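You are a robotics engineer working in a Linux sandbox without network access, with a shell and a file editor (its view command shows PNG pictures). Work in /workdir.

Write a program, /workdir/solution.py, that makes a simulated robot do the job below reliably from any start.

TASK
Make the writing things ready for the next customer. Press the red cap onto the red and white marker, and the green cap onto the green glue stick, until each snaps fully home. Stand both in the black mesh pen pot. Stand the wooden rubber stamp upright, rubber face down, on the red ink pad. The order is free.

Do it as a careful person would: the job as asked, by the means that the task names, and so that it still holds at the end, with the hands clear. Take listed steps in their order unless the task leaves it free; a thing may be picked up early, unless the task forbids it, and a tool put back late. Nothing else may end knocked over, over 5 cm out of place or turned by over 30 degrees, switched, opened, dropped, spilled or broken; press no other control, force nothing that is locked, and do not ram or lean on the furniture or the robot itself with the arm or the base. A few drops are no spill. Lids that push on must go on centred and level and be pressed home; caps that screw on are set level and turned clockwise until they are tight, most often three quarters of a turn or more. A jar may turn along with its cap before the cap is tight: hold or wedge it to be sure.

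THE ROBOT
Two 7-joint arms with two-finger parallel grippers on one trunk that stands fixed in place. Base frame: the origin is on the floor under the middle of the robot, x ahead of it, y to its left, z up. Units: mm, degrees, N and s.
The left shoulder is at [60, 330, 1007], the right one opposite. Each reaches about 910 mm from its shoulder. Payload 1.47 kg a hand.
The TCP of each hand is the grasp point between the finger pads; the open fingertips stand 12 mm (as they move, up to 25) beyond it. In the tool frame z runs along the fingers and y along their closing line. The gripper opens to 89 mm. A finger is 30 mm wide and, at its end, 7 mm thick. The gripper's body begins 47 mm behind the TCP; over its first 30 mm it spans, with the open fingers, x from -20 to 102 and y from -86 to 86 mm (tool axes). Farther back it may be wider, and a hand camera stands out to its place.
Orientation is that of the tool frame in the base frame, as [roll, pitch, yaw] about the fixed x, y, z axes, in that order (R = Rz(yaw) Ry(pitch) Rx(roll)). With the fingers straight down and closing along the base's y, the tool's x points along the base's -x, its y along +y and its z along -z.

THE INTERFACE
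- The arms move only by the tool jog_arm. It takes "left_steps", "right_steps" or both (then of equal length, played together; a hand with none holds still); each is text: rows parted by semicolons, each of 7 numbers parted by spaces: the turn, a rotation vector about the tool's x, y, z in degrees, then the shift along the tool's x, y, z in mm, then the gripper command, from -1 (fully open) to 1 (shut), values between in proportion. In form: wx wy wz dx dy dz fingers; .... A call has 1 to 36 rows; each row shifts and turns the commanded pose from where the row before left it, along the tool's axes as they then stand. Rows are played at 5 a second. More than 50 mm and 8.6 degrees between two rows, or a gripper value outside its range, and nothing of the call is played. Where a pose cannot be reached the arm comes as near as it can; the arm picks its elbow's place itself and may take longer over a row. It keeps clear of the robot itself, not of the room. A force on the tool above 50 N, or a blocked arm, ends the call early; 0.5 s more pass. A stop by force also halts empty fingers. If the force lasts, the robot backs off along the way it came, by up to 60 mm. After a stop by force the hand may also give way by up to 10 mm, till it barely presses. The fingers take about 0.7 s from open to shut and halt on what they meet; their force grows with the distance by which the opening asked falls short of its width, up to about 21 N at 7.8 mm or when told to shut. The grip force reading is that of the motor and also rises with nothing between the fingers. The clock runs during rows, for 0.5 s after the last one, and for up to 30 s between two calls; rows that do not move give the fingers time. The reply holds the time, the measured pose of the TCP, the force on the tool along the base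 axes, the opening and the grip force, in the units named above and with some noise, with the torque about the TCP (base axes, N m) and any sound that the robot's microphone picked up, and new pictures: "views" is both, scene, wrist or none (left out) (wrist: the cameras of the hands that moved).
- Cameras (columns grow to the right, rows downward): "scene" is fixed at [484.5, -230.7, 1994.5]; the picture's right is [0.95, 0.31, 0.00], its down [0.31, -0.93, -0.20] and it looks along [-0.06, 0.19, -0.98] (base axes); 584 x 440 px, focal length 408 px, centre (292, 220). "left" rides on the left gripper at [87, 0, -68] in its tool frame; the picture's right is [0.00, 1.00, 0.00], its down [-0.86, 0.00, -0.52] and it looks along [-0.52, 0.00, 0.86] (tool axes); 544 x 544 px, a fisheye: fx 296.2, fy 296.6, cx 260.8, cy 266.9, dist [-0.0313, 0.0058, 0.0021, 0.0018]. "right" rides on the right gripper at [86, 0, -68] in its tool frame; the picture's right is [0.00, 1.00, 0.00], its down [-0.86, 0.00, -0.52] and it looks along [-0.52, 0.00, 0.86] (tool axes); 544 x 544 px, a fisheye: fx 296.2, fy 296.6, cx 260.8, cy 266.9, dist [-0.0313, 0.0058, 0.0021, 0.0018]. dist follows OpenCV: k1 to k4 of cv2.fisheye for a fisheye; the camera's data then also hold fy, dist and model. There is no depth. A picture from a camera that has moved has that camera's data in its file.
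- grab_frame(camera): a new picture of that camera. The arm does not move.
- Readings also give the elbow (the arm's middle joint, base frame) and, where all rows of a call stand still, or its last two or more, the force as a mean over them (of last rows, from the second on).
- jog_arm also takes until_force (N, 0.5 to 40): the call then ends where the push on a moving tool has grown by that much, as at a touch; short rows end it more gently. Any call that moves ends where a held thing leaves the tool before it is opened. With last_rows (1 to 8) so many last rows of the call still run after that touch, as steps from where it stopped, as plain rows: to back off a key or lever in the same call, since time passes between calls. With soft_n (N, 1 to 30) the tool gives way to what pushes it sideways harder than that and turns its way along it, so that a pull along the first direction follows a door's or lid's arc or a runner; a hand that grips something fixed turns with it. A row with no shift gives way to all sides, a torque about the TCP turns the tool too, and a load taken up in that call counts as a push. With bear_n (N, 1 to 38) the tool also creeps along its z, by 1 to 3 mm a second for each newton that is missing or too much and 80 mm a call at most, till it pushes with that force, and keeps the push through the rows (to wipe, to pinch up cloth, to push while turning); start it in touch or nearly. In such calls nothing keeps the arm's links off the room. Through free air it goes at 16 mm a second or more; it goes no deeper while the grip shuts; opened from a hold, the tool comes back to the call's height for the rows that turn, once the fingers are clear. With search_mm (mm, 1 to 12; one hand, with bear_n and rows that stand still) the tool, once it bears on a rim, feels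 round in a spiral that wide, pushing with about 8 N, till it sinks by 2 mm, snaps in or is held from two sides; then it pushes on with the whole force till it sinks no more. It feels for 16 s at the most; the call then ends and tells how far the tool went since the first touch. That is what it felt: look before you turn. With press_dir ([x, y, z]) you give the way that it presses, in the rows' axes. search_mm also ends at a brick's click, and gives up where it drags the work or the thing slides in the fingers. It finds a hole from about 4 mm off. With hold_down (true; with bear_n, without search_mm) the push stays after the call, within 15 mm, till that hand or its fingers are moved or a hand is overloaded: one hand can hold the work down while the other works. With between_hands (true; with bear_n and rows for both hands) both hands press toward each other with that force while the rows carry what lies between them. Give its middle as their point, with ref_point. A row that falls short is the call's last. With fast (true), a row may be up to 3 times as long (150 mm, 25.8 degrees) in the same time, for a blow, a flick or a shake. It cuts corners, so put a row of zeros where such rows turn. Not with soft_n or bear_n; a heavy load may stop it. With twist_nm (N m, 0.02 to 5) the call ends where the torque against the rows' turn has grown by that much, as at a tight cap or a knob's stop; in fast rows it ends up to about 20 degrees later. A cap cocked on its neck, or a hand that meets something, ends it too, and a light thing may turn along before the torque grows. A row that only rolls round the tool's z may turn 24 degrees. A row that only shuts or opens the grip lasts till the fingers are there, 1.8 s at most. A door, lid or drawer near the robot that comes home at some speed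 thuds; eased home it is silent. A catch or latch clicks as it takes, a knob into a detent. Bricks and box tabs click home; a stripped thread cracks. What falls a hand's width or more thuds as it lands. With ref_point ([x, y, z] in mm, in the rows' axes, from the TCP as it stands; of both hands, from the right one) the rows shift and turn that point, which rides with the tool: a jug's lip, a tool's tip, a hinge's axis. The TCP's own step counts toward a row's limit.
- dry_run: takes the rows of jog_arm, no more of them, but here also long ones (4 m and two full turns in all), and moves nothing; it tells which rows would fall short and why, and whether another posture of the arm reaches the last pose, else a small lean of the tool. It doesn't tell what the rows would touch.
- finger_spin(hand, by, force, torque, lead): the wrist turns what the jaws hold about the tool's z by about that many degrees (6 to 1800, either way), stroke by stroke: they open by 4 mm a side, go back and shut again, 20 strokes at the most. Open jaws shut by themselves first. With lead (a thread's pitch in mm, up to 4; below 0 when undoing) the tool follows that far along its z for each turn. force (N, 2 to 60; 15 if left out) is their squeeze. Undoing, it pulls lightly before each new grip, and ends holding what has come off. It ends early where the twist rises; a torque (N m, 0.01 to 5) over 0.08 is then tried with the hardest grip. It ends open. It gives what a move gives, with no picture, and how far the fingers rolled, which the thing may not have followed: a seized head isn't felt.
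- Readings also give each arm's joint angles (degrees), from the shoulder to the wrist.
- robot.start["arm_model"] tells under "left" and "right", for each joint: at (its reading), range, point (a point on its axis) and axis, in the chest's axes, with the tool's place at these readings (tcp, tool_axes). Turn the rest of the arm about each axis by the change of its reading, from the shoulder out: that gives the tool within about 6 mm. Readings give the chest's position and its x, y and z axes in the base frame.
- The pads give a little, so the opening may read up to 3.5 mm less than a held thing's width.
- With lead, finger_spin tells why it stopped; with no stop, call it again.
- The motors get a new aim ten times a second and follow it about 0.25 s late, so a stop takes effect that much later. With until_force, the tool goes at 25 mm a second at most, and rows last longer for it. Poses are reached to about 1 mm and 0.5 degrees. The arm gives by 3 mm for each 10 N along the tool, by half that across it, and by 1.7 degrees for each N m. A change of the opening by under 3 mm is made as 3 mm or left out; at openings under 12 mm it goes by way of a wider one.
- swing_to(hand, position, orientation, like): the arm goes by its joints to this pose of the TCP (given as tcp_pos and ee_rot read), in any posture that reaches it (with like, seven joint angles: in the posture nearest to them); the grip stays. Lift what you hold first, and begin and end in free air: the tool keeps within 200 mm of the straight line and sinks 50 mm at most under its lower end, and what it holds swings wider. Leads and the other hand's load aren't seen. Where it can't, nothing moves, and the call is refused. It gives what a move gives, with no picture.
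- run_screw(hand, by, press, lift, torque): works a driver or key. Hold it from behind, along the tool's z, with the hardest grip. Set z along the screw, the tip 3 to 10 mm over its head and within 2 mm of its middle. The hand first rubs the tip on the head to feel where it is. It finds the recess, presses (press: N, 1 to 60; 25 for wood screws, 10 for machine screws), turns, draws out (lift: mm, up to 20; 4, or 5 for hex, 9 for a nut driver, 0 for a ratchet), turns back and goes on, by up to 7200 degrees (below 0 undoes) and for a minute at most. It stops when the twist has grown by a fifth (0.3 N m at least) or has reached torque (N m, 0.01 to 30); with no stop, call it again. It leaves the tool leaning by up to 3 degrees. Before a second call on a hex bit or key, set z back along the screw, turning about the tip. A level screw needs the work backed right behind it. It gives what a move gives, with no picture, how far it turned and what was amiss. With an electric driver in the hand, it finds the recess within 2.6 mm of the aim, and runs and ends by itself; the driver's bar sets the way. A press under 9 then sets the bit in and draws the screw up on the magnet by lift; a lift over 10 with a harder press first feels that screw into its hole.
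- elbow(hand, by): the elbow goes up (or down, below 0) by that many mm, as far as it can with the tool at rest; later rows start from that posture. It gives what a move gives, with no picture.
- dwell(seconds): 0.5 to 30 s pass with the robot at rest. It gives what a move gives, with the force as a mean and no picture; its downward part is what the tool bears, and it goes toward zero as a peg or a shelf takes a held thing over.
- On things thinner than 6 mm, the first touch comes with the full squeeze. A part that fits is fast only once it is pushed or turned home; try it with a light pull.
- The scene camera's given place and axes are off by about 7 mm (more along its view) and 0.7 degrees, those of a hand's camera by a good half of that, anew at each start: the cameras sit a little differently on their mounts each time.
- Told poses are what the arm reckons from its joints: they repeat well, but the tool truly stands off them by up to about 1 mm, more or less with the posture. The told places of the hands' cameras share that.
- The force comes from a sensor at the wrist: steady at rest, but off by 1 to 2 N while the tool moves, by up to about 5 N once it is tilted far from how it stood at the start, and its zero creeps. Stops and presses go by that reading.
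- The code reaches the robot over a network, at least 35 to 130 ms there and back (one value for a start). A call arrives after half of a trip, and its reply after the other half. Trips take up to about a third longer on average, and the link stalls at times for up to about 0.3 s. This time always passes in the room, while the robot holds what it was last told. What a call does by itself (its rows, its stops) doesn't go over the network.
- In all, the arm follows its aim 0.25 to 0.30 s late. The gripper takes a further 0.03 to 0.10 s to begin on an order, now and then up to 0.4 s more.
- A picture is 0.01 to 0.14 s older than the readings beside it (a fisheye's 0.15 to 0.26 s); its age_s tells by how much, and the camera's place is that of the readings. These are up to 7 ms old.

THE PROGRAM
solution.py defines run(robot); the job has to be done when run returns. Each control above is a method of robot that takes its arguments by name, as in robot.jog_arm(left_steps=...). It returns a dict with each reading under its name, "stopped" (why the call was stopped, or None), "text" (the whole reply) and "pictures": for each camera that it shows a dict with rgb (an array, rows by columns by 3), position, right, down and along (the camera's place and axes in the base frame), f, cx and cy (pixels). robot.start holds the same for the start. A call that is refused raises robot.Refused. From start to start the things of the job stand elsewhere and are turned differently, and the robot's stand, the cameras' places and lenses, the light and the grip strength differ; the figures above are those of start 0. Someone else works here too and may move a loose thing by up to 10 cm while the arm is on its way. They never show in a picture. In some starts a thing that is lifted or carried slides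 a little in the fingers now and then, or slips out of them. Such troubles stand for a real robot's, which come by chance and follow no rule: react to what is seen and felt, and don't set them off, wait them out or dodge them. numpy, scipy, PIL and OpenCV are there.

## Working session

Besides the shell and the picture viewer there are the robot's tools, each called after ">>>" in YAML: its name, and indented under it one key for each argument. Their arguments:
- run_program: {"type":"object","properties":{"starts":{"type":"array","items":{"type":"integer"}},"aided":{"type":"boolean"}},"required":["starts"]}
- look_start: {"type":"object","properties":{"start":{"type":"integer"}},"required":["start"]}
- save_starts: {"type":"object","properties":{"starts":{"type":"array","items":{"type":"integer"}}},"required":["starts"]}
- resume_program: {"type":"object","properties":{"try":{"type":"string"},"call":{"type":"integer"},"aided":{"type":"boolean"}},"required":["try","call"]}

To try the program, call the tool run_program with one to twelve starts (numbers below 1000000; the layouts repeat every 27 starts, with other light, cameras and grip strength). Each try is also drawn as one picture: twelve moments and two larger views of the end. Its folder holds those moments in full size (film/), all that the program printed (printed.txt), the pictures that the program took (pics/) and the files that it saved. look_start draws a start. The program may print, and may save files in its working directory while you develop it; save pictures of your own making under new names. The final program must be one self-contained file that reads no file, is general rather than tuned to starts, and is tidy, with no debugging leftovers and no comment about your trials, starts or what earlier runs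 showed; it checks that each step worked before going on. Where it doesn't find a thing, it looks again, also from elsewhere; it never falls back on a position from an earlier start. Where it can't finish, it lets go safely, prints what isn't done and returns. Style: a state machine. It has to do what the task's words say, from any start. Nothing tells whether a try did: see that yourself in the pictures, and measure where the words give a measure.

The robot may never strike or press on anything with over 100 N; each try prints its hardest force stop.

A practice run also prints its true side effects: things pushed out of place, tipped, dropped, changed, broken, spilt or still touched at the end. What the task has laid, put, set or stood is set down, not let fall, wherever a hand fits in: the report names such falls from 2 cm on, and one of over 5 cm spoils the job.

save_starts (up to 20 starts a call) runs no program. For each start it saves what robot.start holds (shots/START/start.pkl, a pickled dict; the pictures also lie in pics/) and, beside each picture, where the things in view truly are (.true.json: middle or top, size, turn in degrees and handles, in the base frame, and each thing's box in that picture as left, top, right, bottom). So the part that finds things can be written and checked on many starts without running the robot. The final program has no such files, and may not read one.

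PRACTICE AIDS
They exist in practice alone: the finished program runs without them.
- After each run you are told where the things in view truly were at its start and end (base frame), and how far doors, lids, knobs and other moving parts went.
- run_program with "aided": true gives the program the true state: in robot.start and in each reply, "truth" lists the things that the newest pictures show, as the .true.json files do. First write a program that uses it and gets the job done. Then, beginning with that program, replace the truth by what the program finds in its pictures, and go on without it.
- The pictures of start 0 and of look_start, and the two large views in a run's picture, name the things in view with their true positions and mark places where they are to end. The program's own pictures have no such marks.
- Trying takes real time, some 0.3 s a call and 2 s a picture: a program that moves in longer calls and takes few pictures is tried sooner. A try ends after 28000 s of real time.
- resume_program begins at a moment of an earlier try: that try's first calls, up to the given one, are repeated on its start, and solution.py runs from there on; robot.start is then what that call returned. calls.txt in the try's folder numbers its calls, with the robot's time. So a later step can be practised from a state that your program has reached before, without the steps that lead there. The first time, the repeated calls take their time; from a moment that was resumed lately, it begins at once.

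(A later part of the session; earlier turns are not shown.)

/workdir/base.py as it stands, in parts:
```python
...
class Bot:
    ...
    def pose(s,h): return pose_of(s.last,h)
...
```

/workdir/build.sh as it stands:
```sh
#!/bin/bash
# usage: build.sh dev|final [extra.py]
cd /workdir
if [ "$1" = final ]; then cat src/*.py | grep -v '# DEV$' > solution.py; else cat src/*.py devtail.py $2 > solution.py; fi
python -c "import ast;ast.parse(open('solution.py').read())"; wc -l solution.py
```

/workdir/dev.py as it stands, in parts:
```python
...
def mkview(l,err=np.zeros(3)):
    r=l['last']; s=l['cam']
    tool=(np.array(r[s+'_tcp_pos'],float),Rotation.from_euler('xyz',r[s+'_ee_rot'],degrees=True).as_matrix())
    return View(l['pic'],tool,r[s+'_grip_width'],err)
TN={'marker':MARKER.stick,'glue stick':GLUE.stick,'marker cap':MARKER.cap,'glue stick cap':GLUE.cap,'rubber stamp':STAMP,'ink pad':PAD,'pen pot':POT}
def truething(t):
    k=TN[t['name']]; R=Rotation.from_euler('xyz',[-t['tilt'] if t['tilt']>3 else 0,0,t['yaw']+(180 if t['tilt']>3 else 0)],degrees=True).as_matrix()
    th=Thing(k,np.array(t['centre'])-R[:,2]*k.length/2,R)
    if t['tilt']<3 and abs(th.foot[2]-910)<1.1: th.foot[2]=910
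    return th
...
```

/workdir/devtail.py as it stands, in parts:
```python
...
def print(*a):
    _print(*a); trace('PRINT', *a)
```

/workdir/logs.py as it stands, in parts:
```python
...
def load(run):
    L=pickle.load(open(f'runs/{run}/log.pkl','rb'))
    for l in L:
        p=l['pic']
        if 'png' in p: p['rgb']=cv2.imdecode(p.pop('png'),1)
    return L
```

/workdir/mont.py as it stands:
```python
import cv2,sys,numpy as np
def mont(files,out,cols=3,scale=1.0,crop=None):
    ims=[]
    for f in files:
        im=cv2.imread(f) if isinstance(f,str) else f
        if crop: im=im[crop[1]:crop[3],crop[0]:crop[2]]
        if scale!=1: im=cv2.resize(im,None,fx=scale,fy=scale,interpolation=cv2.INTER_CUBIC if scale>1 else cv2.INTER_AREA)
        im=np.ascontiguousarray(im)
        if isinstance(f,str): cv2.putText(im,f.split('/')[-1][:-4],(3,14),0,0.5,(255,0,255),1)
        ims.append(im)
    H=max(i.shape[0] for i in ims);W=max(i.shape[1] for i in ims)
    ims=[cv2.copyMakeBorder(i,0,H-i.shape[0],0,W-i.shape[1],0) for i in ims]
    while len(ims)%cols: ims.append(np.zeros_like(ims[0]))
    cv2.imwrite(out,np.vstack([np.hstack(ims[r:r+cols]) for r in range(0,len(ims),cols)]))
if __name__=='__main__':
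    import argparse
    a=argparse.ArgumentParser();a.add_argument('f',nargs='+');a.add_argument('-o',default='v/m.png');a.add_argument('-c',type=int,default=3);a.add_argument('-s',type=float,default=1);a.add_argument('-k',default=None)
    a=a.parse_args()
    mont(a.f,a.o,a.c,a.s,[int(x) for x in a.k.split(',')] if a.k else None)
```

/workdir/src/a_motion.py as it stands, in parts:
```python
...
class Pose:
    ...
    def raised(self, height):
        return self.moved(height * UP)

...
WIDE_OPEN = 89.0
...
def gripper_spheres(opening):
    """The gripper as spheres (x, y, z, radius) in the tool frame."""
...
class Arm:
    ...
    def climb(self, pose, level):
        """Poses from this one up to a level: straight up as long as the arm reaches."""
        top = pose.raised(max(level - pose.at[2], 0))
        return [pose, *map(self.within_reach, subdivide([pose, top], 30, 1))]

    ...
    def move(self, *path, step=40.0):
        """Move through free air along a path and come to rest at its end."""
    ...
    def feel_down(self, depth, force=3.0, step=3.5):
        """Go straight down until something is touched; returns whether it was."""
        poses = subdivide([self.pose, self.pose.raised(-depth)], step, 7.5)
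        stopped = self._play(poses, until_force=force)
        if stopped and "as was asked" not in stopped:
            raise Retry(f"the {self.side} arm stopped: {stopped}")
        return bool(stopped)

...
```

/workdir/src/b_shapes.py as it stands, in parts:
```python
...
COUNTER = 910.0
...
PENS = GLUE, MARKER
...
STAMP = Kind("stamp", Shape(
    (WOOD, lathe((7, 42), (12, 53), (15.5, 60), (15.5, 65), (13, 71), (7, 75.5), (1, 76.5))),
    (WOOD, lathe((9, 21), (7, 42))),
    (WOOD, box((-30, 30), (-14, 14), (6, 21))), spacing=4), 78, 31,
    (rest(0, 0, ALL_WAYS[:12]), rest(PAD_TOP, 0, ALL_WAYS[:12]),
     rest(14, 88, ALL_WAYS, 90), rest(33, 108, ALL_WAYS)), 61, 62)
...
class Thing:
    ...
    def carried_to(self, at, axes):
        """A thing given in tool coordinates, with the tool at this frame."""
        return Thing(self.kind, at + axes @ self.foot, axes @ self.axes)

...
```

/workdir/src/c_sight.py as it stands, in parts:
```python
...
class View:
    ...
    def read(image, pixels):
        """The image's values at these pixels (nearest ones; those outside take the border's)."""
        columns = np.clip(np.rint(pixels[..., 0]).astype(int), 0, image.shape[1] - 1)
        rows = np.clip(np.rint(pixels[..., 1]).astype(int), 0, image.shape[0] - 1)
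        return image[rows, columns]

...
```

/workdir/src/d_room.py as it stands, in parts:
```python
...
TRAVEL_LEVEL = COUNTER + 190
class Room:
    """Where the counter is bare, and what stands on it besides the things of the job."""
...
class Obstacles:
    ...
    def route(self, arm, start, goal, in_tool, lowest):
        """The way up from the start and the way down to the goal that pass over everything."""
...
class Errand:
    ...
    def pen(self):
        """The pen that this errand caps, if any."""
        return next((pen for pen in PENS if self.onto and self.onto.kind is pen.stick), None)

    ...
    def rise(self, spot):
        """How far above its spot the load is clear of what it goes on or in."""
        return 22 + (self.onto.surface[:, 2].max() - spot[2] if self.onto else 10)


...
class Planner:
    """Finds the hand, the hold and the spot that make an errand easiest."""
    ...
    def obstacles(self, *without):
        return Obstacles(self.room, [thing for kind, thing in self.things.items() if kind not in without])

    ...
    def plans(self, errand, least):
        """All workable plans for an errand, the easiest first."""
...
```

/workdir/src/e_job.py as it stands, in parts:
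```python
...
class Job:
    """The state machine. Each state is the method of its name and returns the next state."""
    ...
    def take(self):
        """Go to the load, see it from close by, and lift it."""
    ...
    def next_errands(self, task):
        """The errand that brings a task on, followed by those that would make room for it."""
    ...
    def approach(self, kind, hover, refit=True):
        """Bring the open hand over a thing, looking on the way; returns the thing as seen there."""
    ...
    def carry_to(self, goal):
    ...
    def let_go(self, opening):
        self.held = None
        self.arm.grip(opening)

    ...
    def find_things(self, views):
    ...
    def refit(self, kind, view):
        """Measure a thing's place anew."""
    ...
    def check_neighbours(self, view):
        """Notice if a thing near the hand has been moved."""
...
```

```bash
cd /workdir && cat src/e_job.py
```

```text
# --------------------------------------------------------------------------
# The job
# --------------------------------------------------------------------------

# Poses (x, outward y, z, outward azimuth, tilt) from which each hand looks over the counter.
PARK = 400, 430, 1250, 15, 31
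VANTAGES = (430, 30, 1200, 0, 22), (690, 220, 1190, -10, 36), (390, 260, 1230, -15, 25)
OTHER_VIEWS = (0, 0, 0), (60, -40, -20), (-20, 110, -10)

FOUND = 0.5  # the match from which a thing counts as found
STILL_THERE = 0.4  # and as still where it was
MAX_ERRANDS = 12  # for each of the three tasks
MAX_TROUBLES = 20
MAX_PRESS = 43.0


class State(Enum):
    SURVEY = auto()
    CHOOSE = auto()
    TAKE = auto()
    CARRY = auto()
    SET_DOWN = auto()
    SEAT = auto()
    PRESS = auto()
    RECOVER = auto()
    REPORT = auto()
    DONE = auto()


class Job:
    """The state machine. Each state is the method of its name and returns the next state."""

    def __init__(self, robot):
        self.robot = robot
        self.arms = [Arm(robot, side) for side in ("left", "right")]
        self.cameras = {arm: Camera(arm) for arm in self.arms}
        self.things = {}  # by kind; what a hand holds is not among them
        self.planner = None
        self.offered, self.snapped = set(), set()  # pens whose cap was put on, and pressed home
        self.doubted = set()  # kinds that have been missed in passing once
        self.errands = Counter()
        self.surveys = self.idle_surveys = 0
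        self.arm, self.pen, self.plan = self.arms[0], None, None
        self.held = None  # the load, in tool coordinates
        self.repeats = 0

    def run(self):
        state, troubles = State.SURVEY, 0
        while state is not State.DONE:
            trace(state.name, self)  # DEV
            try:
                state = getattr(self, state.name.lower())()
            except (Retry, self.robot.Refused) as trouble:
                print(f"Starting over from a fresh look: {trouble}.")
                troubles += 1
                state = State.RECOVER if troubles <= MAX_TROUBLES else State.REPORT

    # States

    def survey(self):
        """Look over the counter with both hands, and find the things and the free room."""
        shift, shots = np.array(OTHER_VIEWS[self.surveys % len(OTHER_VIEWS)]), []
        self.surveys += 1
        self.idle_surveys += 1
        for arm in self.arms:
            self.park(arm)
        for arm in self.arms:
            for vantage in VANTAGES:
                pose = self.station(arm, vantage).moved(shift * [1, arm.outward, 1])
                arm.move(arm.within_reach(pose))
                shots.append((self.cameras[arm], self.cameras[arm].shoot()))
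            self.park(arm)
        views = [camera.view(shot) for camera, shot in shots]
        self.find_things(views)
        self.planner = Planner(self.arms, Room(views, self.things.values()), self.things)
        return State.CHOOSE

    def choose(self):
        """Pick the next errand; with none left, look the counter over once more."""
        for task in (STAMP, *PENS):
            if self.is_done(task) or self.errands[task] >= MAX_ERRANDS:
                continue
            loose = task in PENS and task not in self.snapped and task.capped in self.things
            if loose and self.things[task.capped].stands:
                state = State.PRESS if self.choose_presser(task) else None
            else:
                state = State.TAKE if self.choose_plan(task) else None
            if state:
                self.errands[task] += 1
                self.idle_surveys = self.repeats = 0
                return state
        looks = len(OTHER_VIEWS) if self.left_undone() else 1
        return State.SURVEY if self.idle_surveys < looks else State.REPORT

    def take(self):
        """Go to the load, see it from close by, and lift it."""
        arm, errand, take = self.arm, self.plan.errand, self.plan.take
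        lift = lift_off(errand.load, take)
        thing = self.approach(errand.load.kind, take.raised(lift))
        swing = wrap(bearing(thing.axes[:, 2]) - bearing(errand.load.axes[:, 2])) if thing.lies else 0
        grasp = errand.load.seen_from(take.at, take.axes).middle
        take = aim(thing.middle, grasp, replace(take, azimuth=take.azimuth + swing))
        if self.planner.obstacles(thing.kind).cost(arm, [take, take.raised(25)], errand.opening, 0) == np.inf:
            raise Retry(f"the {thing.kind} has no room for the hand")
        arm.asked_opening = errand.opening
        arm.settle(take.raised(lift))
        if arm.feel_down(lift, force=5, step=5) and arm.pose.at[2] > take.at[2] + 3:
            raise Retry(f"the hand met something on its way to the {thing.kind}")
        take = arm.pose
        arm.grip(0)
        if abs(arm.opening - thing.kind.width) > 4:
            raise Retry(f"the fingers did not close on the {thing.kind}")
        miss = (arm.frame[0] - take.at) @ take.axes * [1, 0, 1]
        self.held = thing.seen_from(take.at, take.axes).moved(-miss)
        self.plan = self.plan._replace(take=take)
        del self.things[thing.kind]
        arm.move(take.raised(lift), step=15)
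        self.check_load(self.cameras[arm].view())
        return State.CARRY

    def carry(self):
        """Bring the load over its spot, and see that it and the spot are as planned."""
        arm, errand = self.arm, self.plan.errand
        for _ in range(3):
            above = self.put_pose().raised(errand.rise(self.plan.spot))
            self.carry_to(above)
            view = self.cameras[arm].view()
            self.check_load(view)
            self.check_neighbours(view)
            if errand.onto:
                shift = self.refit(errand.onto.kind, view).foot - self.plan.errand.onto.foot
                errand = replace(errand, onto=self.things[errand.onto.kind])
                self.plan = self.plan._replace(errand=errand, spot=self.plan.spot + shift)
            better = self.put_pose().raised(errand.rise(self.plan.spot))
            if np.linalg.norm(better.at - above.at) < 5:
                arm.settle(better)
                return State.SET_DOWN
        raise Retry(f"the {errand.load.kind} does not keep its place")

    def set_down(self):
        """Lower the load until it rests, let go, and see that it stays."""
        arm, errand, put = self.arm, self.plan.errand, self.put_pose()
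        above, pen = arm.pose, errand.pen
        touched = arm.feel_down(above.at[2] - put.at[2] + (0 if pen else 12))
        trace('touch', touched, arm.pose.at[2] - put.at[2], arm.force)  # DEV
        if arm.pose.at[2] > put.at[2] + (6 if pen else 9) or not (touched or pen):
            arm.move(above, step=15)
            return self.repeat(State.CARRY, f"the {errand.load.kind} did not come to rest as expected")
        thing = self.held.carried_to(replace(arm.pose, at=[*arm.pose.at[:2], put.at[2]]).at, put.axes)
        self.let_go(errand.release)
        if pen:
            stick = self.things.pop(pen.stick)
            self.things[pen.capped] = replace(stick, kind=pen.capped)
            self.offered.add(pen)
            self.pen, self.repeats = pen, 0
            return State.SEAT
        self.things[thing.kind] = thing
        arm.move(put.raised(lift_off(thing, put)), step=15)
        self.confirm(thing.kind)
        return State.CHOOSE

    def seat(self):
        """Close the pads on cap and body together from two sides, so that the cap drops over the neck."""
        arm, pen = self.arm, self.pen
        cost, poses = self.planner.seating(arm, pen, self.things[pen.capped], arm.pose.azimuth)
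        if cost == np.inf:
            raise Retry(f"there is no room to seat the {pen.cap}")
        for pose in poses[:2]:
            arm.move(pose, step=15)
            arm.grip(0)
            closed = arm.opening
            trace('seat', closed)  # DEV
            arm.grip(pen.cap.width + 12)
            if abs(closed - pen.cap.width) > 4:
                raise Retry(f"the fingers did not close on the {pen.stick}")
        return State.PRESS

    def press(self):
        """Feel whether the cap is seated, and press it with the shut fingertips until it snaps."""
        arm, pen = self.arm, self.pen
        home = Pose(self.things[pen.capped].point(pen.capped.length) + fingertip(0) * UP, arm.pose.azimuth, 0.0)
        above = home.raised(22)
        arm.move(above, step=20)
        arm.grip(0)
        arm.heard = ""
        if not arm.feel_down(26):
            raise Retry(f"the {pen.cap} is not on the {pen.stick}")
        start = arm.pose
        trace('cap top', arm.frame[0][2] - home.at[2], arm.force)  # DEV
        if start.at[2] > home.at[2] + 5:
            arm.move(above, step=10)
            arm.grip(pen.cap.width + 12)
            return self.repeat(State.SEAT, f"the {pen.cap} does not drop over the neck")
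        while "snap" not in arm.heard and arm.force[2] < MAX_PRESS and arm.pose.at[2] > start.at[2] - 20:
            arm.push(-min(2.5, 0.3 * (MAX_PRESS + 2 - arm.force[2])) * UP)
        trace('pressed', arm.heard, arm.frame[0][2] - home.at[2], arm.force)  # DEV
        if "snap" in arm.heard:
            self.snapped.add(pen)
        arm.move(above, step=10)
        if pen not in self.snapped:
            raise Retry(f"the {pen.cap} did not snap home")
        return State.CHOOSE

    def recover(self):
        """Put a load back where it came from, or else down where it is, and free the hand."""
        arm, plan, self.plan = self.arm, self.plan, None
        if self.held and arm.opening > 8:
            if plan:
                arm.move(*arm.climb(arm.pose, plan.spot[2] + plan.errand.rise(plan.spot)
                                    + plan.put.at[2] - plan.spot[2]), step=15)
                self.carry_to(plan.take.raised(30))
            arm.feel_down(arm.pose.at[2] - COUNTER)
        self.let_go(arm.opening + 14 if arm.asked_opening == 0 and arm.opening > 8 else arm.asked_opening)
        arm.move(*arm.climb(arm.pose, TRAVEL_LEVEL), step=20)
        return State.SURVEY

    def report(self):
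        """Leave the hands empty and clear, and say what is not done."""
        with contextlib.suppress(Retry, self.robot.Refused):
            if self.held:
                self.recover()
            for arm in self.arms:
                self.park(arm)
        undone = self.left_undone()
        print("Not done: " + "; ".join(undone) + "." if undone else "The writing things are ready.")
        return State.DONE

    def repeat(self, state, reason):
        """Go back to an earlier state, but not for ever."""
        self.repeats += 1
        if self.repeats > 2:
            raise Retry(reason)
        return state

    # What is done and what is next

    def is_done(self, task):
        if task is STAMP:
            return {STAMP, PAD} <= self.things.keys() and is_on(self.things[STAMP], self.things[PAD])
        return {task.capped, POT} <= self.things.keys() and is_in(self.things[task.capped], self.things[POT])

    def left_undone(self):
        undone = [] if self.is_done(STAMP) else ["the stamp does not stand on the ink pad"]
        undone += [f"the {pen.cap} is not pressed home" for pen in PENS if pen not in self.snapped]
        return undone + [f"the {pen.stick} does not stand in the pot" for pen in PENS if not self.is_done(pen)]

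    def next_errands(self, task):
        """The errand that brings a task on, followed by those that would make room for it."""
        if task is STAMP:
            kinds = STAMP, PAD
        else:
            kinds = (task.capped, POT) if task in self.snapped or task.capped in self.things else (task.cap, task.stick)
        if not set(kinds) <= self.things.keys():
            return []
        load, onto = (self.things[kind] for kind in kinds)

        def shift(thing, partner):
            spots = self.planner.free_spots(thing, partner)
            return Errand(thing, [pair for pair in spots if thing.lies or gap(pair[1], thing.foot) > 40])

        for thing, partner in ((onto, load), (load, onto)):
            if not thing.stands:
                return [Errand(thing, self.planner.free_spots(thing, partner), upend=True), shift(thing, partner)]
        if onto.kind is PAD:
            return [Errand(load, [(0.0, onto.point(PAD_TOP))], onto), shift(load, onto)]
        if onto.kind is POT:
            return [Errand(load, self.planner.pot_spots(task), onto), shift(load, onto)]
        shifts = [shift(load, onto), shift(onto, load)]
        can_seat = self.seatings(task, onto)
        return [Errand(load, [(0.0, onto.point(task.step + 1.5))], onto), *shifts[::1 if can_seat else -1]]

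    def choose_plan(self, task):
        """Settle on the easiest plan that the arm can follow, with ample room if there is any."""
        errands = self.next_errands(task)
        for least, errand in itertools.product((8, 2), errands):
            for plan in self.planner.plans(errand, least)[:15]:
                self.use(plan.arm)
                if self.is_playable(plan):
                    trace('plan', plan)  # DEV
                    self.plan = plan
                    return True
        return False

    def is_playable(self, plan):
        arm, errand = plan.arm, plan.errand
        lifted = plan.take.raised(lift_off(errand.load, plan.take))
        above = plan.put.raised(errand.rise(plan.spot))
        path = [arm.climb(lifted, TRAVEL_LEVEL)[-1], lifted, plan.take, lifted,
                arm.climb(lifted, above.at[2])[-1], above, plan.put]
        if errand.pen:
            return arm.can_follow(path + self.planner.seating(arm, errand.pen, errand.onto, plan.put.azimuth)[1])
        thing = errand.load.seen_from(plan.take.at, plan.take.axes).carried_to(plan.put.at, plan.put.axes)
        return arm.can_follow(path + [plan.put.raised(lift_off(thing, plan.put))])

    def seatings(self, pen, stick):
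        """The hands and poses that could seat a cap on this stick, the easiest first."""
        options = [(*self.planner.seating(arm, pen, stick, arm.radial(stick.foot) + roll), arm)
                   for arm in self.arms for roll in ROLLS[::2]]
        return sorted((option for option in options if option[0] < np.inf), key=lambda option: option[0])

    def choose_presser(self, pen):
        """Bring a hand over a cap that sits loose on its stick."""
        for _, poses, arm in self.seatings(pen, self.things[pen.capped])[:1]:
            self.use(arm)
            self.pen, self.plan = pen, None
            self.approach(pen.capped, poses[-1], refit=False)
            return True
        return False

    # Moves

    @staticmethod
    def station(arm, numbers):
        x, y, z, azimuth, tilt = numbers
        return arm.facing(np.array([x, y * arm.outward, z]), azimuth * arm.outward, tilt)

    def park(self, arm):
        park = self.station(arm, PARK)
        if np.linalg.norm(arm.pose.at - park.at) > 5:
            arm.move(*arm.climb(arm.pose, TRAVEL_LEVEL + 50))
            arm.asked_opening = WIDE_OPEN
            arm.move(park)

    def use(self, arm):
        """Make this the working arm, with the other one out of its way."""
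        for other in self.arms:
            if other is not arm:
                self.park(other)
        self.arm = arm

    def approach(self, kind, hover, refit=True):
        """Bring the open hand over a thing, looking on the way; returns the thing as seen there."""
        arm = self.arm
        up, down = self.planner.obstacles().route(arm, arm.pose, hover, gripper_spheres(WIDE_OPEN), TRAVEL_LEVEL)
        arm.move(*up)
        arm.asked_opening = WIDE_OPEN
        for path in (down[:1], down):
            arm.move(*path)
            view = self.cameras[arm].view()
            self.check_neighbours(view)
            thing = self.refit(kind, view) if refit else None
            if len(down) == 1:
                break
        return thing

    def carry_to(self, goal):
        arm = self.arm
        if gap(arm.pose.at, goal.at) < 30 and abs(arm.pose.tilt - goal.tilt) < 30:
            arm.settle(goal)
            return
        load = np.pad(self.held.surface[::5], ((0, 0), (0, 1)))
        spheres = np.vstack([gripper_spheres(arm.opening), load])
        lowest = max(arm.pose.at[2], goal.at[2])
        up, down = self.planner.obstacles().route(arm, arm.pose, goal, spheres, lowest)
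        arm.move(*up, *down)

    def put_pose(self):
        """The pose at which the load, as it now sits in the hand, rests on its spot."""
        put = self.plan.put
        x, _, z = self.held.axes[:, 2]
        upright = float(np.degrees(np.arctan2(x, -z)))
        tilt = upright if abs(wrap(upright - put.tilt)) < 45 else put.tilt
        return set_at(self.held, self.plan.spot, put.azimuth, tilt)

    def let_go(self, opening):
        self.held = None
        self.arm.grip(opening)

    # Looks

    def others(self, kind):
        """Everything that may hide a thing of this kind."""
        load = [self.held.carried_to(*self.arm.frame)] if self.held else []
        return [thing for other, thing in self.things.items() if other is not kind] + load

    def find_things(self, views):
        before = dict(self.things)
        self.things.clear()

        def best(kind):
            others = self.others(kind)
            if POT in self.things and kind in (pen.capped for pen in PENS):
                score, thing = search(kind, views, around(self.things[POT].foot, 65), IN_POT, others)
                if score >= STILL_THERE and is_in(thing, self.things[POT]):
                    return score, thing
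            if kind in before:
                score, thing = search(kind, views, around(before[kind].anchor, 25), None, others)
                if score >= FOUND + 0.1:
                    return score, thing
            return search(kind, views, WORK_AREA, None, others)

        def note(*finds):
            for score, thing in finds:
                trace('found', score, thing)  # DEV
                if score >= FOUND or thing and thing.kind is not POT and self.is_potted(thing):
                    self.things[thing.kind] = mouth_first(thing, views) if thing.kind in CAPS else thing

        for kind in (POT, PAD, STAMP):
            note(best(kind))
        for pen in PENS[::-1]:
            whole = best(pen.capped) if pen in self.offered else (0.0, None)
            parts = [] if pen in self.snapped else [best(pen.cap), best(pen.stick)]
            if parts and min(score for score, _ in parts) >= whole[0]:
                note(*parts)
            else:
                note(whole)

    def is_potted(self, thing):
        return POT in self.things and is_in(thing, self.things[POT])

    def sighting(self, kind, view):
        """The best match near a thing's known place, and the thing there."""
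        thing, others = self.things[kind], self.others(kind)
        near = best_of([fit(thing, [view], others=others, reach=10)], [view], others)
        if near[0] >= 0.75:
            return near
        starts = [thing.moved(14 * heading(azimuth)) for azimuth in range(0, 360, 60)]
        far = best_of([fit(start, [view], others=others, reach=12) for start in starts], [view], others)
        return far if far[0] > near[0] + 0.1 else near

    def refit(self, kind, view):
        """Measure a thing's place anew."""
        score, thing = self.sighting(kind, view)
        trace('refit', kind, score, thing.middle - self.things[kind].middle)  # DEV
        if score < STILL_THERE:
            raise Retry(f"the {kind} is not where it was")
        self.things[kind] = thing
        return thing

    def confirm(self, kind):
        """See from above that a thing has stayed as it was set down."""
        arm, thing = self.arm, self.things[kind]
        if arm.pose.tilt < 0:
            clear = arm.climb(arm.pose, TRAVEL_LEVEL)
            arm.move(*clear, arm.within_reach(replace(clear[-1], tilt=0.0)))
        view = self.cameras[arm].view()
        thing = self.refit(kind, view)
        if kind in CAPS:
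            self.things[kind] = thing if thing.lies else mouth_first(thing, [view])

    def check_neighbours(self, view):
        """Notice if a thing near the hand has been moved."""
        for kind, thing in self.things.items():
            if kind in self.doubted or gap(thing.middle, self.arm.pose.at) > 220:
                continue
            score = match(thing, [view], self.others(kind))
            if score is not None and score < 0.2 and self.sighting(kind, view)[0] < 0.2:
                self.doubted.add(kind)
                raise Retry(f"the {kind} seems to have been moved")

    def check_load(self, view):
        """See how the load sits in the fingers, where it may have slid or swung."""
        arm, view = self.arm, view.unmasked()
        if abs(arm.opening - self.held.kind.width) > 8:
            raise Retry(f"the {self.held.kind} has left the fingers")
        at, axes = arm.frame
        thing, pivot = self.held.carried_to(at, axes), at + axes @ PAD_MIDDLE
        aside = 0.5 if self.plan.errand.pen else 2.0
        ways = freedoms([6 * UP, aside * heading(arm.pose.azimuth)], [4 * axes[:, 1]])
        score, seen = best_of([fit(thing, [view], ways, pivot=pivot, reach=8)], [view])
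        if score < 0.6:
            starts = [thing.moved(-drop * UP, swing * axes[:, 1], pivot)
                      for drop in (0, 7, 14, 21) for swing in (0, -15, 15)]
            other = best_of([fit(start, [view], ways, pivot=pivot, reach=8) for start in starts], [view])
            score, seen = other if other[0] > score + 0.15 else (score, seen)
        slid = np.linalg.norm(seen.point(thing.local(pivot)[2]) - thing.point(thing.local(pivot)[2]))
        swung = np.degrees(np.linalg.norm(seen.axes[:, 2] - thing.axes[:, 2]))
        trace('load', thing.kind, score, slid, swung, arm.opening)  # DEV
        if score < 0.3:
            raise Retry(f"the {thing.kind} does not sit in the fingers as it should")
        if slid > 3.5 or swung > 4.5:
            self.held = seen.seen_from(at, axes)


def run(robot):
    Job(robot).run()
```

```bash
cd /workdir && cat devtail.py dev.py logs.py; ls; ls runs | tail -20
```

```text
_OUT = open('out.txt', 'w')
np.set_printoptions(precision=1, suppress=True, linewidth=200)
_JOB = [None]
def _fmt(x):
    if isinstance(x, Job):
        _JOB[0] = x
        return f"t={max(a.reply['time_s'] for a in x.arms):.0f} pic={_JOB[1] if len(_JOB)>1 else ''} {x.arm.side} {_fmt(x.arm.pose)}"
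    if isinstance(x, Thing): return f"<{x.kind} mid={x.middle} lean={x.lean:.0f} dir={bearing(x.axes[:,2] if x.lies else x.axes[:,0]):.0f}>"
    if isinstance(x, Pose): return f"({x.at} az={x.azimuth:.0f} tilt={x.tilt:.0f})"
    if isinstance(x, Plan): return f"cost={x.cost:.0f} {x.arm.side} {x.errand.load.kind}->{x.errand.onto and x.errand.onto.kind} upend={x.errand.upend} take={_fmt(x.take)} put={_fmt(x.put)}"
    if isinstance(x, float): return f"{x:.2f}"
    return str(x)
def trace(*a):
    _OUT.write(('' if a[0].isupper() else '   ') + ' '.join(map(_fmt, a)) + '\n'); _OUT.flush()
_print = print
def print(*a):
    _print(*a); trace('PRINT', *a)
import glob,logs,sys
for f in sorted(glob.glob('/workdir/src/*.py')): exec(compile(open(f).read(),f,'exec'))
from mont import mont
np.set_printoptions(precision=2,suppress=True,linewidth=200)
def mkview(l,err=np.zeros(3)):
    r=l['last']; s=l['cam']
    tool=(np.array(r[s+'_tcp_pos'],float),Rotation.from_euler('xyz',r[s+'_ee_rot'],degrees=True).as_matrix())
    return View(l['pic'],tool,r[s+'_grip_width'],err)
TN={'marker':MARKER.stick,'glue stick':GLUE.stick,'marker cap':MARKER.cap,'glue stick cap':GLUE.cap,'rubber stamp':STAMP,'ink pad':PAD,'pen pot':POT}
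def truething(t):
    k=TN[t['name']]; R=Rotation.from_euler('xyz',[-t['tilt'] if t['tilt']>3 else 0,0,t['yaw']+(180 if t['tilt']>3 else 0)],degrees=True).as_matrix()
    th=Thing(k,np.array(t['centre'])-R[:,2]*k.length/2,R)
    if t['tilt']<3 and abs(th.foot[2]-910)<1.1: th.foot[2]=910
    return th
def draw(view,things,scale=1,mask=True,crop=None,others=()):
    im=view.rgb[:,:,::-1].copy()
    if mask: im[(view.open==0)&(cv2.dilate(view.open,np.ones((3,3)))>0)]=(255,255,0)
    o=np.zeros(2)
    if crop is not None:
        c=np.clip(np.int32(crop[0]),crop[1],544-crop[1]); o=c-crop[1]; im=im[o[1]:o[1]+2*crop[1],o[0]:o[0]+2*crop[1]]
    im=cv2.resize(im,None,fx=scale,fy=scale,interpolation=cv2.INTER_CUBIC)
    for t in things:
        ln=view.outline(t,[x for x in others if x is not t])
        for p,c in zip(ln.pixels,ln.colours):
            q=(p-o+0.5)*scale-0.5; cv2.circle(im,(int(round(q[0])),int(round(q[1]))),1 if scale>1.5 else 0,(255,0,255) if c<WHITE else (255,128,0),-1)
    return im
def fingercal(ls):
    out=[]
    for l in ls:
        v=mkview(l).unmasked(); t=Thing(FINGERS,*v.tool); ways=freedoms(5*v.tool[1].T)
        for reach in (40,5): t=fit(t,[v],ways,reach=reach)
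        ln=v.outline(t); off,sure=v.edge_offsets(ln,2); q=np.mean(sure*(abs(off)<1))
        out.append((q,(v.tool[0]-t.foot)@v.tool[1]))
    return out
def calrun(L):
    return {s:max(fingercal([l for l in L if l['cam']==s and l['tag']=='survey']),key=lambda c:c[0])[1] for s in ('left','right')}
import pickle,cv2,numpy as np
def load(run):
    L=pickle.load(open(f'runs/{run}/log.pkl','rb'))
    for l in L:
        p=l['pic']
        if 'png' in p: p['rgb']=cv2.imdecode(p.pop('png'),1)
    return L
base.py
build.sh
cal012.pkl
dcam.py
dev.py
dev_list.py
devtail.py
exp1.py
exp2.py
exp3.py
exp4.py
exp5.py
exp6.py
exp7.py
exp8.py
logs.py
mont.py
o1
o2
pics
runs
shots
solution.py
src
start0
t.py
t_search.py
truecal.pkl
truecal.py
v
011_start12
011_start13
011_start6
012_start0
012_start10
012_start11
012_start14
012_start15
012_start2
012_start3
012_start4
012_start5
012_start7
012_start8
012_start9
013_start11
013_start15
013_start4
013_start5
013_start8
```

```bash
cd /workdir && python - <<'E'
import re
p='src/e_job.py'; s=open(p).read()
s=s.replace("""        thing = self.held.carried_to(replace(arm.pose, at=[*arm.pose.at[:2], put.at[2]]).at, put.axes)
""","""        thing = self.held.carried_to(put.at, put.axes)
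""")
old=s[s.index("    def approach(self"):s.index("    def carry_to(self")]
new='''    def approach(self, hover):
        """Bring the open hand to a pose from above, looking on the way; returns the last view."""
        arm = self.arm
        up, down = self.planner.obstacles().route(arm, arm.pose, hover, gripper_spheres(WIDE_OPEN), TRAVEL_LEVEL)
        arm.move(*up)
        arm.asked_opening = WIDE_OPEN
        for path in filter(None, (down[:1], down[1:])):
            arm.move(*path)
            view = self.cameras[arm].view()
            self.check_neighbours(view)
        return view

'''
s=s.replace(old,new)
s=s.replace("thing = self.approach(errand.load.kind, take.raised(lift))","thing = self.refit(errand.load.kind, self.approach(take.raised(lift)))")
s=s.replace("self.approach(pen.capped, poses[-1], refit=False)","self.approach(poses[-1])")
old=s[s.index("        arm, plan, self.plan = self.arm, self.plan, None"):s.index("        arm.move(*arm.climb(arm.pose, TRAVEL_LEVEL), step=20)")]
new='''        arm, plan, self.plan = self.arm, self.plan, None
        gripping = arm.asked_opening == 0 and arm.opening > 8
        if self.held and gripping:
            if plan:
                arm.move(*arm.climb(arm.pose, plan.put.at[2] + plan.errand.rise(plan.spot)), step=15)
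                self.carry_to(plan.take.raised(30))
            arm.feel_down(arm.pose.at[2] - COUNTER)
        self.let_go(arm.opening + 14 if gripping else arm.asked_opening)
'''
s=s.replace(old,new)
open(p,'w').write(s)
E
./build.sh dev
cat > t_plan.py <<'E'
# offline: find things + plan on logged surveys
from dev import *
import pickle,time,json
def trace(*a): pass
class Fake:
    class Refused(Exception): pass
    def __init__(s,n): s.start=pickle.load(open(f'shots/{n}/start.pkl','rb'))
    def dry_run(s,**k): return {}
cal=pickle.load(open('cal012.pkl','rb'))
for n in map(int,sys.argv[1:]):
    L=logs.load(f'012_start{n}')
    c=cal[n] if n in cal else cal[f'012_start{n}']
    views=[mkview(l,c[l['cam']]) for l in L if l['tag']=='survey'][1:7]
    j=Job(Fake(n)); t=time.time(); j.find_things(views); t1=time.time()
    truth={TN[x['name']]:truething(x) for x in json.load(open(f'shots/{n}/pics/000_scene.true.json'))['things'] if x['name'] in TN}
    print(n,'found',{k:round(float(np.linalg.norm(v.middle-truth[k].middle)),1) if k in truth else None for k,v in j.things.items()},'%.1fs'%(t1-t))
    j.planner=Planner(j.arms,Room(views,j.things.values()),j.things); print('  room %.1fs'%(time.time()-t1))
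    for task in (STAMP,*PENS):
        t=time.time()
        for e in j.next_errands(task):
            ps=j.planner.plans(e,8)
            if ps:
                p=ps[0]; print('  ',task if task is STAMP else task.stick,len(ps),'cost %.0f'%p.cost,p.arm.side,e.load.kind,e.onto and e.onto.kind,p.take,p.put,'%.1fs'%(time.time()-t)); break
            else: print('   none for',e.load.kind,e.onto and e.onto.kind)
E
python t_plan.py 0 11 2 2>&1 | tail -40
```

```text
1584 solution.py
Traceback (most recent call last):
  File "/workdir/t_plan.py", line 13, in <module>
    views=[mkview(l,c[l['cam']]) for l in L if l['tag']=='survey'][1:7]
                    ~^^^^^^^^^^
KeyError: 'scene'
```

```bash
cd /workdir && sed -i "s/views=\[mkview(l,c\[l\['cam'\]\]) for l in L if l\['tag'\]=='survey'\]\[1:7\]/views=[mkview(l,c[l['cam']]) for l in [l for l in L if l['tag']=='survey'][1:7]]/" t_plan.py && python t_plan.py 0 11 2 2>&1 | tail -40
```

```text
Traceback (most recent call last):
  File "/workdir/t_plan.py", line 14, in <module>
    j=Job(Fake(n)); t=time.time(); j.find_things(views); t1=time.time()
                                   ~~~~~~~~~~~~~^^^^^^^
  File "/workdir/src/e_job.py", line 398, in find_things
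    note(best(kind))
    ~~~~^^^^^^^^^^^^
  File "/workdir/src/e_job.py", line 393, in note
    trace('found', score, thing)  # DEV
    ^^^^^
NameError: name 'trace' is not defined. Did you forget to import 'trace'?
```

```bash
cd /workdir && cat >> dev.py <<'E'
VERBOSE=[0]
def trace(*a):
    if VERBOSE[0]: print('   ',*[f"<{x.kind} {x.middle} lean={x.lean:.0f}>" if isinstance(x,Thing) else (round(x,2) if isinstance(x,float) else x) for x in a])
E
sed -i '/^def trace/d' t_plan.py; python t_plan.py 0 11 2 2>&1 | tail -40
```

```text
0 found {pen pot: 2.5, ink pad: 1.5, stamp: 1.5, red cap: 2.4, marker: 2.4, green cap: 1.5, glue stick: 1.4} 49.1s
  room 0.3s
   stamp 91 cost 13 right stamp ink pad Pose(at=array([ 773.04, -326.99,  981.96]), azimuth=np.float64(0.2429425342420544), tilt=24.0) Pose(at=array([ 566.05, -280.2 ,  995.96]), azimuth=-9.521776484288669, tilt=24) 0.2s
   glue stick 105 cost 4 right green cap glue stick Pose(at=array([ 428.53, -249.59,  944.  ]), azimuth=np.float64(12.308065783673635), tilt=0.0) Pose(at=array([ 391.07,  -66.9 , 1021.5 ]), azimuth=38.47006623528223, tilt=0) 0.7s
   marker 886 cost 4 left marker None Pose(at=array([426.96, 100.85, 936.73]), azimuth=-0.2042426916623512, tilt=60.0) Pose(at=array([457.72,  87.23, 981.26]), azimuth=-2.49392255485526, tilt=-29.999999999999986) 1.0s
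11 found {pen pot: 1.9, ink pad: 1.9, stamp: 1.5, red cap: 1.6, marker: 1.2, green cap: 2.3, glue stick: 2.0} 52.8s
  room 0.2s
   stamp 75 cost 12 right stamp ink pad Pose(at=array([ 793.75, -255.14,  981.96]), azimuth=np.float64(5.817991796160405), tilt=24.0) Pose(at=array([579.42, -76.6 , 995.96]), azimuth=25.996278949620727, tilt=24) 0.1s
   glue stick 63 cost 4 right green cap glue stick Pose(at=array([ 432.28, -250.02,  944.  ]), azimuth=np.float64(12.110656990906222), tilt=0.0) Pose(at=array([ 550.87, -366.24, 1021.5 ]), azimuth=-94.2336378308477, tilt=0) 0.5s
   none for marker None
   marker 1013 cost 27 right marker None Pose(at=array([442.6 ,  99.48, 939.55]), azimuth=180.02661105907714, tilt=20.0) Pose(at=array([486.9 , 107.61, 939.55]), azimuth=75.91544265403729, tilt=20) 4.8s
2 found {pen pot: 0.3, ink pad: 1.7, stamp: 4.7, red cap: None, marker: 0.7, green cap: 0.1, glue stick: 1.6} 26.8s
  room 0.2s
   stamp 44 cost 12 right stamp ink pad Pose(at=array([ 783.49, -408.17,  981.96]), azimuth=np.float64(-6.159464229295409), tilt=24.0) Pose(at=array([703.86, -64.43, 995.96]), azimuth=22.420266452654488, tilt=24) 0.1s
   glue stick 116 cost 4 left green cap glue stick Pose(at=array([445.1 , -20.95, 944.  ]), azimuth=np.float64(-42.32363813513946), tilt=0.0) Pose(at=array([ 475.37, -104.48, 1021.5 ]), azimuth=-136.2704402829922, tilt=0) 1.1s
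   marker 442 cost 80 left marker None Pose(at=array([694.85, 226.21, 939.38]), azimuth=-45.44483478722225, tilt=45.0) Pose(at=array([476.57,  23.13, 978.56]), azimuth=-124.1020024792054, tilt=-44.999999999999986) 0.6s
```

>>> run_program:
  starts: [0,2,11]

```text
start 0: the program ran to its end; ended at 2410 s after 1502 calls; force stops 0; side effects: none; picture: runs/014_start0/film.png
truly, at the start (base frame, mm): marker middle [437.0, 100.0, 919.0], turned -90.0 degrees; pen pot middle [534.0, -28.0, 959.0], turned 27.0 degrees; glue stick middle [392.0, -68.0, 954.0], turned -23.0 degrees; rubber stamp middle [779.0, -328.0, 949.0], turned 176.0 degrees; ink pad middle [572.0, -282.0, 917.0], turned 165.0 degrees; marker cap middle [420.0, 200.0, 932.0], turned -90.0 degrees; glue stick cap middle [430.0, -250.0, 925.0], turned -90.0 degrees
truly, at the end (base frame, mm): marker middle [433.0, 76.0, 974.0], turned -176.0 degrees; pen pot middle [515.0, -45.0, 959.0], turned 20.0 degrees; glue stick middle [506.0, -49.0, 958.0], turned -35.0 degrees; rubber stamp middle [573.0, -282.0, 963.0], turned 168.0 degrees; ink pad middle [572.0, -282.0, 917.0], turned 165.0 degrees; ink pad lid middle [553.0, -352.0, 936.0], turned to 150.0 degrees (shut 0.0, open 150.0); box lid middle [675.0, 410.0, 1005.0], turned -86.0 degrees; bell plunger middle [660.0, -410.0, 966.0], slid to -0.0 (shut 0.0, open 4.0); gift box middle [675.0, 410.0, 958.0], turned -86.0 degrees; desk bell middle [660.0, -410.0, 933.0], turned -90.0 degrees; marker cap middle [433.0, 76.0, 1023.0], turned 163.0 degrees
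truly, parts that move: ink pad lid turns from 0 (shut) to 150 (open) degrees: 150 at the start, 150 to 150 on the way, 150 at the end; bell plunger slides from 0 (shut) to 4 (open) mm: -0 at the start, -0 to -0 on the way, -0 at the end; toy car front wheels turns from 0 (shut) to 360 (open) degrees: -0 at the start, -0 to -0 on the way, -0 at the end; candy scale tare button slides from 0 (shut) to 2 (open) mm: -0 at the start, -0 to -0 on the way, -0 at the end; toy car rear wheels turns from 0 (shut) to 360 (open) degrees: -0 at the start, -0 to -0 on the way, -0 at the end
Starting over from a fresh look: the right arm stopped: stopped in row 10 (right hand): the held thing left the tool; the commanded pose is now the measured one.
Starting over from a fresh look: the capped glue stick seems to have been moved.
Starting over from a fresh look: the capped marker did not come to rest as expected.
Starting over from a fresh look: the capped marker did not come to rest as expected.
Starting over from a fresh look: the capped marker did not come to rest as expected.
Starting over from a fresh look: the capped marker did not come to rest as expected.
Starting over from a fresh look: the capped marker did not come to rest as expected.
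Starting over from a fresh look: the capped marker did not come to rest as expected.
Starting over from a fresh look: the capped marker did not come to rest as expected.
Starting over from a fresh look: the capped marker did not come to rest as expected.
Starting over from a fresh look: the pen pot seems to have been moved.
Not done: the stamp does not stand on the ink pad; the marker does not stand in the pot.

start 2: the program ran to its end; ended at 451 s after 283 calls; force stops 0; side effects: none; picture: runs/014_start2/film.png
truly, at the start (base frame, mm): marker middle [698.0, 222.0, 919.0], turned -135.0 degrees; pen pot middle [588.0, 78.0, 959.0], turned -177.0 degrees; glue stick middle [475.0, -106.0, 954.0], turned -167.0 degrees; rubber stamp middle [793.0, -409.0, 949.0], turned 139.0 degrees; ink pad middle [710.0, -62.0, 917.0], turned -11.0 degrees; bell plunger middle [495.0, -297.0, 966.0], slid to -0.0 (shut 0.0, open 4.0); glue stick cap middle [445.0, -21.0, 925.0], turned -135.0 degrees; desk bell middle [495.0, -297.0, 933.0], turned -135.0 degrees; receipt card middle [633.0, -152.0, 910.0], turned -139.0 degrees; tumbler middle [580.0, -396.0, 956.0], turned -135.0 degrees
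truly, at the end (base frame, mm): marker middle [576.0, 86.0, 977.0], turned 104.0 degrees; pen pot middle [591.0, 76.0, 959.0], turned -179.0 degrees; glue stick middle [601.0, 70.0, 958.0], turned -148.0 degrees; rubber stamp middle [714.0, -61.0, 963.0], turned 167.0 degrees; ink pad middle [710.0, -62.0, 917.0], turned -11.0 degrees; bell plunger middle [495.0, -297.0, 966.0], slid to -0.0 (shut 0.0, open 4.0); tumbler middle [580.0, -396.0, 956.0], turned -135.0 degrees; desk bell middle [495.0, -297.0, 933.0], turned -135.0 degrees; sponge middle [693.0, -467.0, 926.0]; marker cap middle [576.0, 86.0, 1027.0], turned -180.0 degrees
truly, parts that move: bell plunger slides from 0 (shut) to 4 (open) mm: -0 at the start, -0 to -0 on the way, -0 at the end; ink pad lid turns from 0 (shut) to 150 (open) degrees: 150 at the start, 150 to 150 on the way, 150 at the end; spray bottle trigger turns from 0 (shut) to 20 (open) degrees: -0 at the start, -0 to -0 on the way, -0 at the end; top right unit drawer slides from 0 (shut) to 475 (open) mm: 0 at the start, 0 to 0 on the way, 0 at the end
The writing things are ready.

start 11: the program ran to its end; ended at 435 s after 273 calls; force stops 0; side effects: none; picture: runs/014_start11/film.png
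truly, at the start (base frame, mm): marker middle [437.0, 100.0, 919.0], turned -90.0 degrees; pen pot middle [379.0, 16.0, 959.0], turned -18.0 degrees; glue stick middle [549.0, -367.0, 954.0], turned -137.0 degrees; rubber stamp middle [798.0, -256.0, 949.0], turned 145.0 degrees; ink pad middle [582.0, -75.0, 917.0], turned 175.0 degrees; marker cap middle [420.0, 200.0, 932.0], turned -90.0 degrees; glue stick cap middle [430.0, -250.0, 925.0], turned -90.0 degrees; scribbled gift card middle [645.0, 130.0, 910.0], turned -102.0 degrees; ink pad lid middle [576.0, -147.0, 936.0], turned to 150.0 degrees (shut 0.0, open 150.0); gift card middle [640.0, 260.0, 910.0], turned -88.0 degrees
truly, at the end (base frame, mm): marker middle [369.0, 16.0, 977.0], turned -82.0 degrees; pen pot middle [381.0, 16.0, 959.0], turned -20.0 degrees; glue stick middle [391.0, 21.0, 958.0], turned -103.0 degrees; rubber stamp middle [582.0, -76.0, 963.0], turned 160.0 degrees; ink pad middle [582.0, -75.0, 917.0], turned 175.0 degrees; box lid middle [675.0, 410.0, 1005.0], turned -86.0 degrees; bell plunger middle [660.0, -410.0, 966.0], slid to -0.0 (shut 0.0, open 4.0); gift box middle [675.0, 410.0, 958.0], turned -86.0 degrees; desk bell middle [660.0, -410.0, 933.0], turned -90.0 degrees; gift card middle [640.0, 260.0, 910.0], turned -88.0 degrees
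truly, parts that move: ink pad lid turns from 0 (shut) to 150 (open) degrees: 150 at the start, 150 to 150 on the way, 150 at the end; bell plunger slides from 0 (shut) to 4 (open) mm: -0 at the start, -0 to -0 on the way, -0 at the end; toy car front wheels turns from 0 (shut) to 360 (open) degrees: -0 at the start, -0 to -0 on the way, -0 at the end; candy scale tare button slides from 0 (shut) to 2 (open) mm: -0 at the start, -0 to -0 on the way, -0 at the end; top right unit drawer slides from 0 (shut) to 475 (open) mm: 0 at the start, 0 to 0 on the way, 0 at the end
The writing things are ready.
```

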